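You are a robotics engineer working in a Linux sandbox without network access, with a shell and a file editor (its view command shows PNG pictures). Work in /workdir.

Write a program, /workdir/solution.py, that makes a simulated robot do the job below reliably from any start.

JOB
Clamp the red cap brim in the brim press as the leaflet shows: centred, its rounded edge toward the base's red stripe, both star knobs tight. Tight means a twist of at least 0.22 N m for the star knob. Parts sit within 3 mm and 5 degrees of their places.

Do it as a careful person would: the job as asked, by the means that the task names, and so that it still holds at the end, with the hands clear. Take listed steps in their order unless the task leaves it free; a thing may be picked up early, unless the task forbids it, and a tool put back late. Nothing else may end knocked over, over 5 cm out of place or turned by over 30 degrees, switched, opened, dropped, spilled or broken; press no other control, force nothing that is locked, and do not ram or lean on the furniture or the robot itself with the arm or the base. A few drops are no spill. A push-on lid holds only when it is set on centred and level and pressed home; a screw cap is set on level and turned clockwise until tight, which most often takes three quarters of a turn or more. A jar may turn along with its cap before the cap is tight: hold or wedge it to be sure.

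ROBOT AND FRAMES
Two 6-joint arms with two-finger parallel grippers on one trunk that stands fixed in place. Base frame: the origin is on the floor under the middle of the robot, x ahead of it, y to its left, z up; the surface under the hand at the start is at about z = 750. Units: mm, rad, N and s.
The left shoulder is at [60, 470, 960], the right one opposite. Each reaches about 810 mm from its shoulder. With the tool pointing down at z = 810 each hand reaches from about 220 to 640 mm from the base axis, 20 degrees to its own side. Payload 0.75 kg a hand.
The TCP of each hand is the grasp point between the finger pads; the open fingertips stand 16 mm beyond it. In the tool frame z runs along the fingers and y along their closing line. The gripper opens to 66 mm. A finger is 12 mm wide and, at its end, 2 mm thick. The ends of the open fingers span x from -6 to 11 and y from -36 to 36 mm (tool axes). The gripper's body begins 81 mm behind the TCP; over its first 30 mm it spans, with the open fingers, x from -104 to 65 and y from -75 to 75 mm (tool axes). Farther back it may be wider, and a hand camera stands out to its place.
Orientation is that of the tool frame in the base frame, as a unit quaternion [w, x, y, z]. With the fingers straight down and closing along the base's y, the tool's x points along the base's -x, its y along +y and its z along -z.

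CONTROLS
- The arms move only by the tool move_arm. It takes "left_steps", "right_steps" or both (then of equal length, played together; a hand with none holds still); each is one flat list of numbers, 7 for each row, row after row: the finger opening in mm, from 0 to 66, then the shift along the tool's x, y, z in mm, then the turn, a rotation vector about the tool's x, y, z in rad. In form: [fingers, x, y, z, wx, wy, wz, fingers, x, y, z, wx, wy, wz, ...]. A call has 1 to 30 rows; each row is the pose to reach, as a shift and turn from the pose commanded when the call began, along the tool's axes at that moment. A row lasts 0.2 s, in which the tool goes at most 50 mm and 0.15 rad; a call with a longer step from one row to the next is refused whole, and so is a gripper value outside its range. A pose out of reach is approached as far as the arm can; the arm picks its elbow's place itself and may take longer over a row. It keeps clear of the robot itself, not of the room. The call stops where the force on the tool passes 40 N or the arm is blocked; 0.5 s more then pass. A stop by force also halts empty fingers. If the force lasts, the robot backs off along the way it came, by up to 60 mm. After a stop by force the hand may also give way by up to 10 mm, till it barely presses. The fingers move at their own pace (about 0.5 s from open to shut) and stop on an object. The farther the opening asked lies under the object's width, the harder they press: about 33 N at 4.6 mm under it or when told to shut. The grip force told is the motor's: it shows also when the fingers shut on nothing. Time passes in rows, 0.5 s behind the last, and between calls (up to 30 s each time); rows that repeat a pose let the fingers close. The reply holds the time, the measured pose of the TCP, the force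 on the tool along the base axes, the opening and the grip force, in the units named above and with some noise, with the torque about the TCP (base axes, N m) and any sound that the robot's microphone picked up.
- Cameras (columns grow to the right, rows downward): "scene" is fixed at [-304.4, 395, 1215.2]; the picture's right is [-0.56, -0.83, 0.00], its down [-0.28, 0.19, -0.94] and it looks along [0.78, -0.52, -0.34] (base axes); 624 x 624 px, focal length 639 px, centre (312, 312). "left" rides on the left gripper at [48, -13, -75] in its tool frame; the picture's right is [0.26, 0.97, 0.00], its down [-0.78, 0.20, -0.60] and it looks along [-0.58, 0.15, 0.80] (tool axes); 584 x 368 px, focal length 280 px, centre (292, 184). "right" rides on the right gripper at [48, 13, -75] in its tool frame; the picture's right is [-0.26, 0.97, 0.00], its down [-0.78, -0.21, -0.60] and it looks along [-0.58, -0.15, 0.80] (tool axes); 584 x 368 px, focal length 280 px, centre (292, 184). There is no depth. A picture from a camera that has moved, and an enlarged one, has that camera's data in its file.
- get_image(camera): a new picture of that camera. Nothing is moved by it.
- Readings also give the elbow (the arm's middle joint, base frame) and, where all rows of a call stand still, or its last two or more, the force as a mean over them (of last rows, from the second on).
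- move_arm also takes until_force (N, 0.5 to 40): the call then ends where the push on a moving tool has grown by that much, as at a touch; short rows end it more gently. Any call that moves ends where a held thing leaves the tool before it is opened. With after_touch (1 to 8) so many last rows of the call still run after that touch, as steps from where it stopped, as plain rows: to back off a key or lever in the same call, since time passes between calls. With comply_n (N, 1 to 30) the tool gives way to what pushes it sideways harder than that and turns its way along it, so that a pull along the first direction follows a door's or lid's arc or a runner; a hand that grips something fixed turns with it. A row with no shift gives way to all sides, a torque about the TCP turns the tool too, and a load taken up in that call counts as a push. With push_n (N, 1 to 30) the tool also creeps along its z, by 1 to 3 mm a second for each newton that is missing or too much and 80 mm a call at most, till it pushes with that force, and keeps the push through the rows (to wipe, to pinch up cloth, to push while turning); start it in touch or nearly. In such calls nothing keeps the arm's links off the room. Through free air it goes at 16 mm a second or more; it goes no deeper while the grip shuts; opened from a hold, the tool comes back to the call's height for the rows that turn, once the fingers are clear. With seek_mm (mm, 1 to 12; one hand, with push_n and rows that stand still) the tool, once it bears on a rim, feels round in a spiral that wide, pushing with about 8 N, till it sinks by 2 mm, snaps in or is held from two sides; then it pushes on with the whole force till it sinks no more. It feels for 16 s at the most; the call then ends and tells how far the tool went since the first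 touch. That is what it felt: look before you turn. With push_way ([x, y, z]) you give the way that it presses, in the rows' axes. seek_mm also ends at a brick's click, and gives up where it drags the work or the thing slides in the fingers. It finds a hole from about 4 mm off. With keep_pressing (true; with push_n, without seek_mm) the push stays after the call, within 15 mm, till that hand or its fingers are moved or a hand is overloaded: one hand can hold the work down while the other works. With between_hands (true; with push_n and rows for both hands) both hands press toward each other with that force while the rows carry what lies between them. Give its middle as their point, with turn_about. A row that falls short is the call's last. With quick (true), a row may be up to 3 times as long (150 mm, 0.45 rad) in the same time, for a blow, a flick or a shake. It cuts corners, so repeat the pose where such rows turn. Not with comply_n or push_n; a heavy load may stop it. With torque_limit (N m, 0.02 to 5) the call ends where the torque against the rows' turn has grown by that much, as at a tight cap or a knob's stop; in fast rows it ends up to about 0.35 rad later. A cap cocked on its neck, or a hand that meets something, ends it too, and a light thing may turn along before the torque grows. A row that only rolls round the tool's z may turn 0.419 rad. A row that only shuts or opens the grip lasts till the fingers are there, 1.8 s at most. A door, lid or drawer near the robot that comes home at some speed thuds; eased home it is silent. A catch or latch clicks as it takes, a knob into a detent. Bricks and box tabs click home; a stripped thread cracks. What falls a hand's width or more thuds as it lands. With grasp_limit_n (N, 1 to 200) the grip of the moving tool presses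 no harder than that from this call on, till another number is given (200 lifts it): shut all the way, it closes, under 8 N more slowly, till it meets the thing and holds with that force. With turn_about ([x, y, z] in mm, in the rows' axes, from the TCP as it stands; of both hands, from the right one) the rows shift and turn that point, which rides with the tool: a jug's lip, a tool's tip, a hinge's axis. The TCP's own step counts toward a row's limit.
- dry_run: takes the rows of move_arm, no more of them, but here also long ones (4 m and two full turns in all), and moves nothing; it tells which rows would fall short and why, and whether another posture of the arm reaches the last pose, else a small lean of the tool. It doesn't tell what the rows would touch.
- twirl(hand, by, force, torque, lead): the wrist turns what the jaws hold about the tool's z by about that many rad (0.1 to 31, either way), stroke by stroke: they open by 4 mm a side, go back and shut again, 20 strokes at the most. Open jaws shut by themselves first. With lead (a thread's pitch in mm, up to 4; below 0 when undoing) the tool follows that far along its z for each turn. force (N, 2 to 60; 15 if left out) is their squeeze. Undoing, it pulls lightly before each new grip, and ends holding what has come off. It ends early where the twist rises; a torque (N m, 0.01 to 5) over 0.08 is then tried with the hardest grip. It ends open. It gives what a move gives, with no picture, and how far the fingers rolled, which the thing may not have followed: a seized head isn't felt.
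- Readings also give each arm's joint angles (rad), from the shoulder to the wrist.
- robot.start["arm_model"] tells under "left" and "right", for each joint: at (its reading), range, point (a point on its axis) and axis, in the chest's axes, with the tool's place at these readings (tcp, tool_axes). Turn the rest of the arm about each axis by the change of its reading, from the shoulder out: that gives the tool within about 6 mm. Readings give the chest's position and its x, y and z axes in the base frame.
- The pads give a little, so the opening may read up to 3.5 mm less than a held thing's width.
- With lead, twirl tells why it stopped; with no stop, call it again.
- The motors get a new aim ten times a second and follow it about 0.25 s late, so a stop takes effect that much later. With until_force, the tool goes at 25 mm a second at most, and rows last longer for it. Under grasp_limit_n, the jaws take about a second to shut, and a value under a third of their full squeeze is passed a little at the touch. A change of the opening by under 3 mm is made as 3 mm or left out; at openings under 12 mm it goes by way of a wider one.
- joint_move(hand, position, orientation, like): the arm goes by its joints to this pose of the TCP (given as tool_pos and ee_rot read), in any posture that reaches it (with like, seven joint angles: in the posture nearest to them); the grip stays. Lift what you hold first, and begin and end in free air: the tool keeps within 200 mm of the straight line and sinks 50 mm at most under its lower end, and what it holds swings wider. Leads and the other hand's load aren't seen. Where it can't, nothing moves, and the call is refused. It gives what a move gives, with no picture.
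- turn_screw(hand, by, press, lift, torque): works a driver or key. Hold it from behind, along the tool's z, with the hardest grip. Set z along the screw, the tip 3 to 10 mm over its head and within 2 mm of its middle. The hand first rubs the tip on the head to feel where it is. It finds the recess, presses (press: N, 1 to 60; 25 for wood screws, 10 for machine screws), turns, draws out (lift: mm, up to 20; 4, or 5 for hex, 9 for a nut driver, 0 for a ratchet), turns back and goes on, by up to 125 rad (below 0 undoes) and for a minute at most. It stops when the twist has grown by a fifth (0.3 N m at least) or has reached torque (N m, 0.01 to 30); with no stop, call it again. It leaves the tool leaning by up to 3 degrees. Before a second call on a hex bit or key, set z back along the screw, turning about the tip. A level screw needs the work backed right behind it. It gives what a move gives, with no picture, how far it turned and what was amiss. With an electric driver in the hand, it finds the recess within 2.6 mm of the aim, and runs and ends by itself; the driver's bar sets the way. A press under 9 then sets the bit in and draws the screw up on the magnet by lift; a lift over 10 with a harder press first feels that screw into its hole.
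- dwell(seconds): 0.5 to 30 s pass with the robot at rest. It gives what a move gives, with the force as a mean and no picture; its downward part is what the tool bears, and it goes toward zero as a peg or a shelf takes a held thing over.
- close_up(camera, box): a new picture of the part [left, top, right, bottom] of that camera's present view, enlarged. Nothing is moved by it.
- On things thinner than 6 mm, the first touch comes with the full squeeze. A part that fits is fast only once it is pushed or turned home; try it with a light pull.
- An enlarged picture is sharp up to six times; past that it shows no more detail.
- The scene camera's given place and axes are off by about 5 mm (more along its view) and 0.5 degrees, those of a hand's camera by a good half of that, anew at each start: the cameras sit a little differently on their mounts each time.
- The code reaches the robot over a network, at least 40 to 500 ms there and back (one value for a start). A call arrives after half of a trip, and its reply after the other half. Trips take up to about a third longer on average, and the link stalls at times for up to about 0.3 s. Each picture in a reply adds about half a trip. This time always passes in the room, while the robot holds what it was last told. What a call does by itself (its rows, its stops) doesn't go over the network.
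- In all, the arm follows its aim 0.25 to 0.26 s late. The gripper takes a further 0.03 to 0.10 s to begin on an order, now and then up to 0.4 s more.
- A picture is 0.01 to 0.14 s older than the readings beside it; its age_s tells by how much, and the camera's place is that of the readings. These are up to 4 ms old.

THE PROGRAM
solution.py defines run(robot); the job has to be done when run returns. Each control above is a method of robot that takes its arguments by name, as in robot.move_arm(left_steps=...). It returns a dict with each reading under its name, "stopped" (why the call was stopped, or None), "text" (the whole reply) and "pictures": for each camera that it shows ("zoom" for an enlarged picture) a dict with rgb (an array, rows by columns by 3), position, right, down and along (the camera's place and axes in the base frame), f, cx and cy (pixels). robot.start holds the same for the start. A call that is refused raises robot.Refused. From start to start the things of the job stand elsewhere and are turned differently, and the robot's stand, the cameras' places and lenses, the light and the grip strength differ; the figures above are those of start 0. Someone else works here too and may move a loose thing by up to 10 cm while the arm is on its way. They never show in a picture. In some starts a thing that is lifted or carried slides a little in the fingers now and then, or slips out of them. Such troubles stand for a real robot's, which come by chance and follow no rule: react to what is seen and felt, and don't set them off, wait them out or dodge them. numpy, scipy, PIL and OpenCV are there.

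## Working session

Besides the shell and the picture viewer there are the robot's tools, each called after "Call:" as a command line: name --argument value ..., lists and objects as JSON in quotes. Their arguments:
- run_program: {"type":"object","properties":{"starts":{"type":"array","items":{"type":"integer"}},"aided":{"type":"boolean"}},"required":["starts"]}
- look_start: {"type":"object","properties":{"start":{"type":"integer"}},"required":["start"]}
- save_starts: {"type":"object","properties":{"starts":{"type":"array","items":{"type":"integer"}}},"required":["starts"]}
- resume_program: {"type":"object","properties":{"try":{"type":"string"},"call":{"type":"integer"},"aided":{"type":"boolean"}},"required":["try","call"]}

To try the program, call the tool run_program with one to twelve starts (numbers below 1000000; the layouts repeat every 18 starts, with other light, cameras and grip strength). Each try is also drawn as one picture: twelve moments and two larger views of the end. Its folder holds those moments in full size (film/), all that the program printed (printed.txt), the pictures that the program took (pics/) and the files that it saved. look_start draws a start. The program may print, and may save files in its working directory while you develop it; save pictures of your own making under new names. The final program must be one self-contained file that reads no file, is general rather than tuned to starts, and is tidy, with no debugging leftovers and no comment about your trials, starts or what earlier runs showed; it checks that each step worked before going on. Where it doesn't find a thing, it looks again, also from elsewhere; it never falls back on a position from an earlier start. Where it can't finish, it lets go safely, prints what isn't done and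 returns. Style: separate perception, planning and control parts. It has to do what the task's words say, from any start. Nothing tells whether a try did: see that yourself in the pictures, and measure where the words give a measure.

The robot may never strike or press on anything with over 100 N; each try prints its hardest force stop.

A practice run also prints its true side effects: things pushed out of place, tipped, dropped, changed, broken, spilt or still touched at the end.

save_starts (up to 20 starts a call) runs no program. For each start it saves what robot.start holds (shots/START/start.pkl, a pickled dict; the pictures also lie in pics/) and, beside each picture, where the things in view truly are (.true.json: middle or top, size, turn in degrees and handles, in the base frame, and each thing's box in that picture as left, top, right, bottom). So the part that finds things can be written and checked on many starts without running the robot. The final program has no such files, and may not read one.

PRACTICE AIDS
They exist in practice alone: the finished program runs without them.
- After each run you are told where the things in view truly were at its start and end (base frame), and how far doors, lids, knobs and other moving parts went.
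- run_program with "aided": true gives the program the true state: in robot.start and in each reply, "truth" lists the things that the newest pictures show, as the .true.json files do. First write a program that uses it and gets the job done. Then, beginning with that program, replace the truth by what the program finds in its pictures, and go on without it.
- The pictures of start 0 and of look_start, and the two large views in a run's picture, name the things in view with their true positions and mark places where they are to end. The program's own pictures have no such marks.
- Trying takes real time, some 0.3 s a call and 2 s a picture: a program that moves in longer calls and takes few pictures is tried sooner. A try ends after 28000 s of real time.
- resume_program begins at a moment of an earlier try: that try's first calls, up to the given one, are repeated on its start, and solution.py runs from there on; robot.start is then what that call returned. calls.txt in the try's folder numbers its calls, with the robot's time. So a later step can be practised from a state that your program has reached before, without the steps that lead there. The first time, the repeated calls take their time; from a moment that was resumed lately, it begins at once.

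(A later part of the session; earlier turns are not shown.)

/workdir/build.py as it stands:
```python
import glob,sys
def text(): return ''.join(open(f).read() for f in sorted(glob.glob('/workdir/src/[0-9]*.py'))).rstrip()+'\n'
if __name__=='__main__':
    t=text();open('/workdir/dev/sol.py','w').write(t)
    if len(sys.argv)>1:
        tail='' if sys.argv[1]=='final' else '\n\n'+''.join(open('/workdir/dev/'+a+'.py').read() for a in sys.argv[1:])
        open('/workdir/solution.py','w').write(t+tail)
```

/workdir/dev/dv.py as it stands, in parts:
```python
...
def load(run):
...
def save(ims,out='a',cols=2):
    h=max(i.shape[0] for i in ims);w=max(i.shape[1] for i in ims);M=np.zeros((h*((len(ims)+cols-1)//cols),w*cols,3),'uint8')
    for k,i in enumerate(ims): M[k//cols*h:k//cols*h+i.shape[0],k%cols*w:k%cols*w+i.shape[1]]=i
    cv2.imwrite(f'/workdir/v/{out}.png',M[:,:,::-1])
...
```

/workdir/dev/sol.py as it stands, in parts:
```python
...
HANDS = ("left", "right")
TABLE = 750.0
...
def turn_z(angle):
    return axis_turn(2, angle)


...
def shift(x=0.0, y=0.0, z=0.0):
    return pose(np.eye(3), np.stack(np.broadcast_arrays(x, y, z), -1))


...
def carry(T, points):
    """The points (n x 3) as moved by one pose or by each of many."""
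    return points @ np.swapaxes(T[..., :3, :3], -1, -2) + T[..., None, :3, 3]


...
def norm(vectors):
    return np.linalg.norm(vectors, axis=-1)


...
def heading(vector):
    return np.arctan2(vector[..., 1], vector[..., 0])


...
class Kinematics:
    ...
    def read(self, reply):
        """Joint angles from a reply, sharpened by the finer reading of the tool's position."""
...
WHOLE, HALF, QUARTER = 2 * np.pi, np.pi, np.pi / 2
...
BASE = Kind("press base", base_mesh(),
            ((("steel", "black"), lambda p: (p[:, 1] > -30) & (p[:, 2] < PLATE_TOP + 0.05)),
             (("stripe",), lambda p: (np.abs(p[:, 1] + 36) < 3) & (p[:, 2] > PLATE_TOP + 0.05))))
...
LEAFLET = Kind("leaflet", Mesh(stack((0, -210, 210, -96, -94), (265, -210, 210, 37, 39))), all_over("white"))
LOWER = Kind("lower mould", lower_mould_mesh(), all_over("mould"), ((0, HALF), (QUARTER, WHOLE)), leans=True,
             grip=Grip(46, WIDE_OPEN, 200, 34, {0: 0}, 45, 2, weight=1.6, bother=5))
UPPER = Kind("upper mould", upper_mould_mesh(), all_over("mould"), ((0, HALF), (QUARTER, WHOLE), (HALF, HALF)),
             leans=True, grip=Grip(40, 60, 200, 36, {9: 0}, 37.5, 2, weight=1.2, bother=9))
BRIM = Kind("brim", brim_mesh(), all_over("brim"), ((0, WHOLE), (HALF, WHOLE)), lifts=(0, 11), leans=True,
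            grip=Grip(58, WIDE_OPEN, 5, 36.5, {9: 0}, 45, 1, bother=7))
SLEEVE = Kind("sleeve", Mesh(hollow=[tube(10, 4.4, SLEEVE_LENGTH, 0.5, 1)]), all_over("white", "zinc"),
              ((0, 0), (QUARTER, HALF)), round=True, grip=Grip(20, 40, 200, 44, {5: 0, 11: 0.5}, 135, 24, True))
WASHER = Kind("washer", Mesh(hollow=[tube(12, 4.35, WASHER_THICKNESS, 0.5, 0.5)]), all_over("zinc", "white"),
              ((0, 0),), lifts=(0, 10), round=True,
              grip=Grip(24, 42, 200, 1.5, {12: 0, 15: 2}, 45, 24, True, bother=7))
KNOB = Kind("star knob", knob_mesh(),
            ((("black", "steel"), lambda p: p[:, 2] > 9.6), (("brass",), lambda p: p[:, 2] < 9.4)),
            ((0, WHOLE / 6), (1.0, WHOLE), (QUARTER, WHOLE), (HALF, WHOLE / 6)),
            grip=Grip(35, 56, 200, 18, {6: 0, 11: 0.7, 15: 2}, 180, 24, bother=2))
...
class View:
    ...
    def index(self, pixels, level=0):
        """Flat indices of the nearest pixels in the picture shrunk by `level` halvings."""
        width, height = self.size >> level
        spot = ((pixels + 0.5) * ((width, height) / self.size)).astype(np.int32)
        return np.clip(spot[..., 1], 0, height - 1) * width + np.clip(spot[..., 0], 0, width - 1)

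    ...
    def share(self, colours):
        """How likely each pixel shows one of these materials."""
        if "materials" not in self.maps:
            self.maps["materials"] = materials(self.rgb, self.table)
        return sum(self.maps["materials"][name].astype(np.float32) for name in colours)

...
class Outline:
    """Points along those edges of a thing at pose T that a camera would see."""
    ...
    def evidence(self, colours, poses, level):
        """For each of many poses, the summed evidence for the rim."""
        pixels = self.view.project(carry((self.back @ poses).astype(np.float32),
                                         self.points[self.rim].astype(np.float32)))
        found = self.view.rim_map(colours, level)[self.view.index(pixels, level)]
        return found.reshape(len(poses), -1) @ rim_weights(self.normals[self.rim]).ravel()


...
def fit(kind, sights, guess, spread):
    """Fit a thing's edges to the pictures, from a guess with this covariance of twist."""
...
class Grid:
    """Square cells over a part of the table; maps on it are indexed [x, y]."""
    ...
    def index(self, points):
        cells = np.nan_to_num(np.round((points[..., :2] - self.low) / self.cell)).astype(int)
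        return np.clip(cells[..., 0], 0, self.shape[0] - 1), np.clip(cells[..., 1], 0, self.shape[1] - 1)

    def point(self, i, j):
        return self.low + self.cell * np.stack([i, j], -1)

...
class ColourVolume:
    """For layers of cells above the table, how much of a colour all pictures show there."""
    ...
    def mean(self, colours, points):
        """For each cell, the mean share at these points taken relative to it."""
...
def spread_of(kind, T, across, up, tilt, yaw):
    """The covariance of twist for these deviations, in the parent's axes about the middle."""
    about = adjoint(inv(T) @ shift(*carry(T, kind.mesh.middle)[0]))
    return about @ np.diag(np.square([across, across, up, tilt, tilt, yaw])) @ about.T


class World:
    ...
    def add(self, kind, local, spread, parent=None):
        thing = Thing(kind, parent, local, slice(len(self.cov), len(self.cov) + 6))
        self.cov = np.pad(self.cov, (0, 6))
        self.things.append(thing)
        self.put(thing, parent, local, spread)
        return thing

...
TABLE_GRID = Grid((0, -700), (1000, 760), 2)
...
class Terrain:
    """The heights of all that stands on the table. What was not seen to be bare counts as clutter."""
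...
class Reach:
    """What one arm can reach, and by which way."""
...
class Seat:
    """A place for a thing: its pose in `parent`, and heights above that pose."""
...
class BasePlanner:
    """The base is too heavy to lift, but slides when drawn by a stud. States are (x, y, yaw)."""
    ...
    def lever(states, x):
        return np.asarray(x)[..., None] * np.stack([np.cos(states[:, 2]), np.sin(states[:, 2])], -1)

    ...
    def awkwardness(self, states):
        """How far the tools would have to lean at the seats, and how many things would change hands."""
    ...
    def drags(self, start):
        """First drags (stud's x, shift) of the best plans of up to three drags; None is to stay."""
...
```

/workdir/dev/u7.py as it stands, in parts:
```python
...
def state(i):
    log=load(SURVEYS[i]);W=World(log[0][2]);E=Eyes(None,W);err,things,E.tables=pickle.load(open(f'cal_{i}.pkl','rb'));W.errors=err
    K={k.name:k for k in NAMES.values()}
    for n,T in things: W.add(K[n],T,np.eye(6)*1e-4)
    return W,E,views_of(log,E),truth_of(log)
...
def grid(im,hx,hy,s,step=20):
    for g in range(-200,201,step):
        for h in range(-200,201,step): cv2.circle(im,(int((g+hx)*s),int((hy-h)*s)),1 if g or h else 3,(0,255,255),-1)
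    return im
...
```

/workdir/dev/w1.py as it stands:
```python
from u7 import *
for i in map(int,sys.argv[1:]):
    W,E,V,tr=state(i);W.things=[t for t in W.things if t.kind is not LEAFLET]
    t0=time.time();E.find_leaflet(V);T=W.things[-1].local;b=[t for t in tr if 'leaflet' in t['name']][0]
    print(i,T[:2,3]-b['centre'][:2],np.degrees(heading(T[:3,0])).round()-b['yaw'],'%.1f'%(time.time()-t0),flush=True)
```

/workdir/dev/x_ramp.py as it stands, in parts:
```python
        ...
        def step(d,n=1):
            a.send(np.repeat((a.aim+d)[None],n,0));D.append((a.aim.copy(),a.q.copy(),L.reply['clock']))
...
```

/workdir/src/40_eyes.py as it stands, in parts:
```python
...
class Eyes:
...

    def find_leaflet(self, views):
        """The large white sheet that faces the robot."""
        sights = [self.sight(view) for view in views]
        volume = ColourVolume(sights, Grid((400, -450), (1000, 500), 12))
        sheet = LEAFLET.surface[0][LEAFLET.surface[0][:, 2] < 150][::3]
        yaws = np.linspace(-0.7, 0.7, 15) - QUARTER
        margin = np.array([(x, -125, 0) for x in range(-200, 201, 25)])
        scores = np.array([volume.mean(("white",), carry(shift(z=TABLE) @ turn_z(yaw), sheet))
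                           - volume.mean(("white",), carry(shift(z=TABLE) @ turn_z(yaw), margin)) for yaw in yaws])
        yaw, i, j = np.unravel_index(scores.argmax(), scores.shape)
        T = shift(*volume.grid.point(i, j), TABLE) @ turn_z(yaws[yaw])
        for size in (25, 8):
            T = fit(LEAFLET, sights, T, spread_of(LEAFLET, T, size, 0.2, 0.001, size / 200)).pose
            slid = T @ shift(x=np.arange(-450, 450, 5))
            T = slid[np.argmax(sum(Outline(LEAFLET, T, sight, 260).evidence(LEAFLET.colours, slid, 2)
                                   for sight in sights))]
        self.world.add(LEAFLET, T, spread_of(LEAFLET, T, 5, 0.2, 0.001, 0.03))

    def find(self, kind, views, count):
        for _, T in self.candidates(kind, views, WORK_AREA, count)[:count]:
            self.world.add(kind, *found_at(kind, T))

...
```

```bash
cd /workdir/dev; cat > w2.py <<'E'
from u7 import *
ims=[]
for i in map(int,sys.argv[1:]):
    W,E,V,tr=state(i)
    for v in [V[k] for k in (0,1,2,3,4,7,8,9)]:
        s=v.share(('white',));a=np.clip(v.rgb*1.3,0,255).astype('uint8');b=a.copy();b[...,1]=s*255
        ims.append(cv2.resize(np.hstack([a,b]),(760,240),interpolation=cv2.INTER_AREA))
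save(ims,cols=2)
E
python w2.py 3
```

```text
(no output)
```

View /workdir/v/a.png

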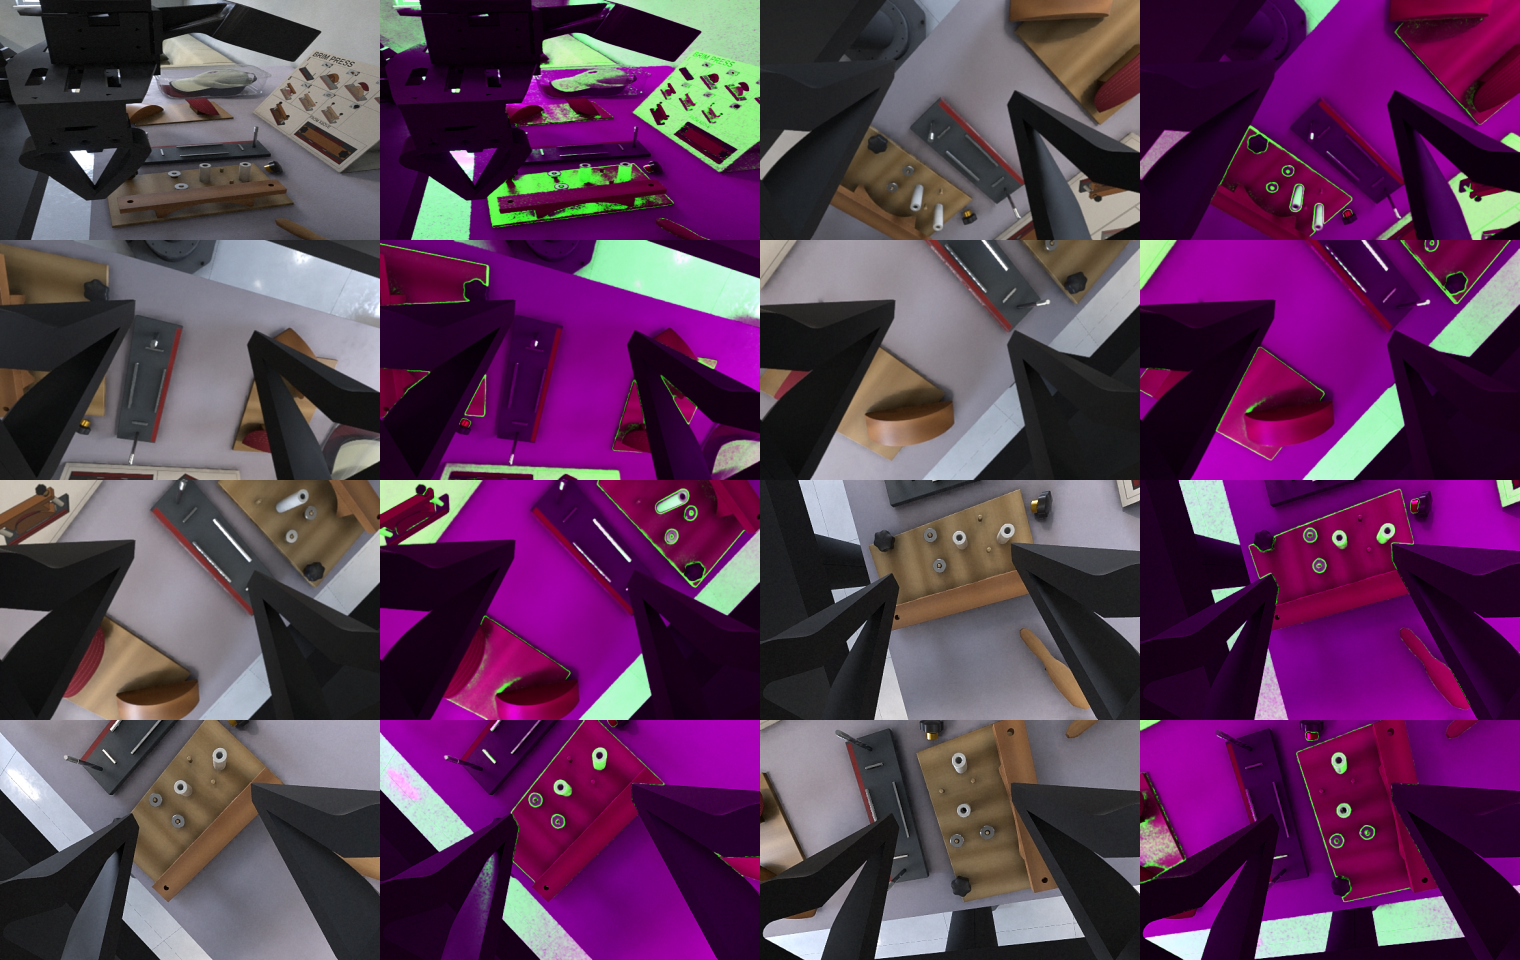

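```bash
cd /workdir && python - <<'E'
p='src/40_eyes.py';s=open(p).read()
old=s[s.index("    def find_leaflet"):s.index("    def find(self, kind")]
new='''    def find_leaflet(self, views):
        """The large white sheet that faces the robot, with bare table before it."""
        sights = [self.sight(view) for view in views]
        volume = ColourVolume(sights, Grid((400, -450), (1000, 500), 10))
        sheet = np.array([(x, -95 + z / 2, TABLE + z) for x in range(-200, 201, 25) for z in (21, 70)])
        before = np.array([(x, -115, TABLE) for x in range(-200, 201, 25)])
        yaws = np.linspace(-0.7, 0.7, 21) - QUARTER
        scores = np.array([volume.mean(("white",), carry(turn, sheet)) * volume.mean(("table",), carry(turn, before))
                           for turn in turn_z(yaws)])
        yaw, i, j = np.unravel_index(scores.argmax(), scores.shape)
        T = shift(*volume.grid.point(i, j), TABLE) @ turn_z(yaws[yaw])
        for size in (20, 8):
            T = fit(LEAFLET, sights, T, spread_of(LEAFLET, T, size, 0.2, 0.001, size / 200)).pose
            slid = T @ shift(x=np.arange(-300, 300, 5))
            T = slid[np.argmax(sum(Outline(LEAFLET, T, sight, 260).evidence(LEAFLET.colours, slid, 2)
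                                   for sight in sights))]
        self.world.add(LEAFLET, T, spread_of(LEAFLET, T, 5, 0.2, 0.001, 0.03))

'''
s=s.replace(old,new);open(p,'w').write(s)
E
python build.py; cd dev
export OMP_NUM_THREADS=1; (python w1.py 0 1 2 3 4 5 6 7 8 > o1.txt &  python w1.py 9 10 11 12 13 14 15 16 17 > o2.txt; wait); cat o1.txt o2.txt
```

```text
0 [7.6  1.01] 0.0 5.0
1 [5.22 3.08] 0.0 3.8
2 [ 3.77 -1.94] 0.0 3.9
3 [ 4.45 -1.4 ] -1.0 3.6
4 [ 4.47 -1.18] 0.0 4.1
5 [-0.87 -0.13] 0.0 3.6
6 [138.73 324.89] -38.0 3.3
7 [143.67 331.82] -42.0 3.1
8 [154.98 447.38] -39.0 3.5
9 [-4.04 -0.7 ] 1.0 4.2
10 [2.66 2.41] 0.0 4.1
11 [ 54.33 268.83] -38.0 4.4
12 [-6.08 -3.88] 0.0 4.0
13 [-3.38  8.  ] 1.0 3.8
14 [-2.7  -1.66] 0.0 3.5
15 [2.53 6.1 ] 1.0 3.5
16 [ 4.16 -4.32] 0.0 4.3
17 [1.62 0.97] 0.0 3.8
```

```bash
cd /workdir && python - <<'E'
p='src/40_eyes.py';s=open(p).read()
old=s[s.index("    def find_leaflet"):s.index("    def find(self, kind")]
new='''    def find_leaflet(self, views):
        """The large white sheet that faces the robot, with bare table before and beside it."""
        sights = [self.sight(view) for view in views]
        volume = ColourVolume(sights, Grid((400, -450), (1000, 500), 10))
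        patches = (("white", [(x, z / 2 - 95, z) for x in range(-200, 201, 25) for z in (21, 70)]),
                   ("table", [(x, -115, 0) for x in range(-200, 201, 25)]),
                   ("table", [(x, y, 0) for x in (-235, 235) for y in (-80, -50)]))
        turns = shift(z=TABLE) @ turn_z(np.linspace(-0.6, 0.6, 19) - QUARTER)
        scores = np.array([np.prod([volume.mean((colour,), carry(turn, np.array(spots))) for colour, spots in patches], 0)
                           for turn in turns])
        turn, i, j = np.unravel_index(scores.argmax(), scores.shape)
        T = shift(*volume.grid.point(i, j)) @ turns[turn]
        for size in (20, 8):
            T = fit(LEAFLET, sights, T, spread_of(LEAFLET, T, size, 0.2, 0.001, size / 200)).pose
        self.world.add(LEAFLET, T, spread_of(LEAFLET, T, 5, 0.2, 0.001, 0.03))

'''
s=s.replace(old,new);open(p,'w').write(s)
E
python build.py; cd dev
export OMP_NUM_THREADS=1; (python w1.py 0 1 2 3 4 5 6 7 8 > o1.txt &  python w1.py 9 10 11 12 13 14 15 16 17 > o2.txt; wait); cat o1.txt o2.txt
```

```text
0 [7.54 0.96] 0.0 3.8
1 [5.22 3.05] 0.0 3.6
2 [3.97 0.15] 0.0 3.6
3 [ 4.55 -1.66] -1.0 3.5
4 [ 4.34 -1.68] 0.0 3.9
5 [-15.96 -51.94] 0.0 3.7
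6 [ 4.9  -0.86] 0.0 3.3
7 [ 1.67 -0.06] -1.0 3.4
8 [6.59 5.22] 0.0 3.4
9 [-4.04 -0.72] 1.0 3.7
10 [2.58 1.41] 0.0 3.4
11 [6.54 2.9 ] 0.0 3.7
12 [-6.11 -3.88] 0.0 3.8
13 [-3.43  7.85] 1.0 3.9
14 [-4.32 -6.34] 0.0 3.6
15 [2.54 6.22] 1.0 3.3
16 [ 4.16 -4.3 ] 0.0 3.4
17 [1.64 0.91] 0.0 3.6
```

```bash
cd /workdir/dev; export OMP_NUM_THREADS=1; (python u5.py 0 1 2 3 4 5 6 7 8 > o1.txt &  python u5.py 9 10 11 12 13 14 15 16 17 > o2.txt; wait); cat o1.txt o2.txt
```

```text
18 pre 52/28 bri 95 low 80/36 upp 74/30 sta 86/79/22 sle 94/92/38 was 89/80/43 30s 13 []
19 pre 50/32 bri 91 low 86/43 upp 72/28 sta 85/70/24 sle 90/83/61 was 85/82/46 30s 13 []
20 pre 80/38 bri 86 low 91/51 upp 87/32 sta 84/81/20 sle 95/91/62 was 95/95/51 30s 13 []
21 pre 62/33 bri 67 low 35/33 upp 72/43 sta 84/57/20 sle 89/82/55 was 93/88/54 30s 13 [('lower mould', [125.0, -518.0], 2, 0, 805, [758.0, 808.0])]
22 pre 52/13 bri 40 low 66/41 upp 73/34 sta 82/29/22 sle 89/87/42 was 98/97/46 28s 13 [('brim', [-2.0, 4.0], 164, 0, 815, [769.0, 807.0]), ('star knob', [2.0, -3.0], 53, 0, 786, [750.0, 776.0])]
23 pre 53/14 bri 91 low 86/56 upp 74/44 sta 88/79/27 sle 96/87/49 was 94/93/51 28s 13 [('leaflet', [-7.0, -25.0], 0, 0, 1019, [750.0, 1015.0])]
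24 pre 55/19 bri 95 low 78/31 upp 74/28 sta 78/68/25 sle 78/71/42 was 86/80/37 31s 13 []
25 pre 63/31 bri 88/29 low 90/35 upp 84/28 sta 76/72/22 sle 92/90/66 was 93/92/31 33s 13 []
26 pre 63/22 bri 95/23 low 98/42 upp 74/24 sta 86/77/27 sle 82/67/52 was 96/95/38 35s 13 []
27 pre 49/33 bri 76 low 89/26 upp 63/25 sta 75/44/34 sle 69/48/44 was 95/93/46 30s 13 [('sleeve', [73.0, 92.0], 89, 0, 775, [750.0, 804.0])]
28 pre 59/25 bri 96 low 80/41 upp 82/27 sta 88/80/16 sle 92/76/47 was 97/88/48 29s 13 []
29 pre 67/21 bri 43/15 low 39/38 upp 61/28 sta 78/76/20 sle 71/60/53 was 81/75/30 31s 13 [('lower mould', [-2.0, -30.0], 97, 13, 809, [750.0, 809.0]), ('sleeve', [-141.0, -93.0], 2, 0, 817, [750.0, 804.0])]
30 pre 60/21 bri 92 low 96/46 upp 84/42 sta 87/79/26 sle 92/85/50 was 95/94/46 29s 13 []
31 pre 69/20 bri 94 low 95/33 upp 78/24 sta 88/82/18 sle 93/83/74 was 93/90/58 28s 13 []
32 pre 48/18 bri 94 low 91/46 upp 83/30 sta 84/77/32 sle 89/78/63 was 94/91/41 28s 13 []
33 pre 55/34 bri 73 low 78/34 upp 83/27 sta 90/83/21 sle 91/84/58 was 89/89/41 29s 13 []
34 pre 50/24 bri 92 low 86/38 upp 74/30 sta 76/75/21 sle 91/86/62 was 89/85/44 31s 13 []
35 pre 75/28 bri 92 low 90/41 upp 87/34 sta 82/77/21 sle 96/44/44 was 94/94/49 31s 13 [('sleeve', [-12.0, -345.0], 89, 0, 771, [758.0, 812.0])]
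```

```bash
cd /workdir/dev; cat > w3.py <<'E'
from u7 import *
def seats_of(base):
    S=[Seat(LOWER,shift(z=14),4.5),Seat(BRIM,shift(z=28.6),3)]+[Seat(SLEEVE,shift(s*112,0,14),79) for s in(1,-1)]+[Seat(UPPER,shift(z=39),25,2)]+[Seat(WASHER,shift(s*112,0,82),11,5) for s in(1,-1)]+[Seat(KNOB,shift(s*112,0,85),8,6) for s in(1,-1)]
    for s in S: s.parent=base
    return S
def apply(state,stud,step):
    n=int(round(norm(step)/12));st=state[None].copy();d=step[None]/n
    for _ in range(n):
        l=BasePlanner.lever(st,stud);turn=(l[:,0]*d[:,1]-l[:,1]*d[:,0])/(112**2+111**2);st=st+np.c_[l+d,turn];st[:,:2]-=BasePlanner.lever(st,stud)
    return st[0]
ims=[]
for i in map(int,sys.argv[2:]):
    W,E,V,tr=state(i);known=np.unpackbits(np.load(f'known_{i}.npy'))[:np.prod(TABLE_GRID.shape)].reshape(TABLE_GRID.shape)>0
    base=[t for t in W.things if t.kind is BASE][0];R={h:Reach(W,h) for h in HANDS};S=seats_of(base);t0=time.time()
    ter=Terrain(W,known,base);P=BasePlanner(W,R,ter,S);st=np.r_[base.local[:2,3],heading(base.local[:3,0])]
    im=cv2.cvtColor(np.clip((ter.heights-750)*2+(ter.heights>751)*60,0,255).astype('uint8'),cv2.COLOR_GRAY2RGB);msg=[]
    def draw(st,c): cv2.polylines(im,[np.array(TABLE_GRID.index(carry(shift(*st[:2])@turn_z(st[2]),np.array([(135,42,0),(-135,42,0),(-135,-42,0),(135,-42,0)])))).T[:,::-1].astype('int32')],True,c,1)
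    draw(st,(255,0,0));msg.append('%.1f'%P.awkwardness(st[None])[0])
    for k in range(5):
        d=P.drags(st)[0]
        if d is None: break
        st=apply(st,*d);draw(st,(255,255,0));msg.append('%d:%d,%d>%.1f'%(d[0],*d[1],P.awkwardness(st[None])[0]))
    draw(st,(0,255,0));print(i,*msg,st.round(1),'%.1fs'%(time.time()-t0),flush=True)
    for s in(1,-1): cv2.circle(im,(int((470*s+700)/2),30),280,(80,80,255),1)
    im=im[30:400,100:620][::-1,::-1].copy();cv2.putText(im,str(i),(5,20),0,.7,(0,255,255));ims.append(im)
    pickle.dump(st,open(f'st_{i}.pkl','wb'))
save(ims,sys.argv[1],3)
E
export OMP_NUM_THREADS=1; (python w3.py a 0 1 2 3 4 5 6 7 8 > o1.txt 2>&1 &  python w3.py b 9 10 11 12 13 14 15 16 17 > o2.txt 2>&1; wait); cat o1.txt o2.txt
```

```text
0 5.9 112:40,-150>1.3 [376.7 -49.3  -0.5] 1.0s
1 69.3 112:42,72>91.4 -112:-59,-59>2.5 [409.9 -61.2  -3.8] 0.8s
2 86.5 112:48,83>73.2 -112:-78,-135>6.3 [348.1  20.2   0.5] 1.2s
3 163.1 112:-41,-23>115.4 -112:-47,83>16.7 [397.9  82.3   3.6] 1.5s
4 13.2 112:-42,42>19.5 -112:40,-150>5.9 [333.3  47.4  -2.9] 1.7s
5 55.4 -112:-72,0>5.0 [338.9  -8.5  -2.4] 0.8s
6 37.4 -112:-36,-62>1.0 [358.4 -40.6   2.4] 0.6s
7 379.3 112:-127,34>115.3 -112:-220,59>12.8 -112:-33,-33>5.9 [327.7  40.9  -1.4] 1.4s
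8 323.7 112:-93,-53>87.8 -112:27,-104>29.2 112:0,120>3.0 [399.7 -50.6  -3.8] 1.0s
9 21.3 -112:-145,-83>2.0 [357.4 -15.1  -0.6] 1.0s
10 145.1 112:-54,-93>103.8 -112:0,132>24.0 112:0,-60>12.9 [407.7  64.6   3.9] 1.6s
11 63.7 -112:-72,-124>14.3 [390.6  86.8   0.6] 1.0s
12 23.6 -112:0,-108>64.5 -112:-84,-84>4.2 [327.9  31.   -4. ] 1.2s
13 64.9 -112:-42,-42>2.4 [352.5 -12.1   2.6] 0.6s
14 86.2 -112:-34,9>46.3 112:-6,-10>43.6 -112:-16,16>14.6 [379.8   6.   -2.4] 0.8s
15 78.7 112:31,115>102.9 -112:-135,-77>6.0 [332.9  59.   -4.2] 0.7s
16 103.2 -112:-65,114>56.4 112:-78,-135>4.3 [354.2  31.1  -0.9] 0.9s
17 14.1 [374.5  90.6   0.5] 0.4s
```

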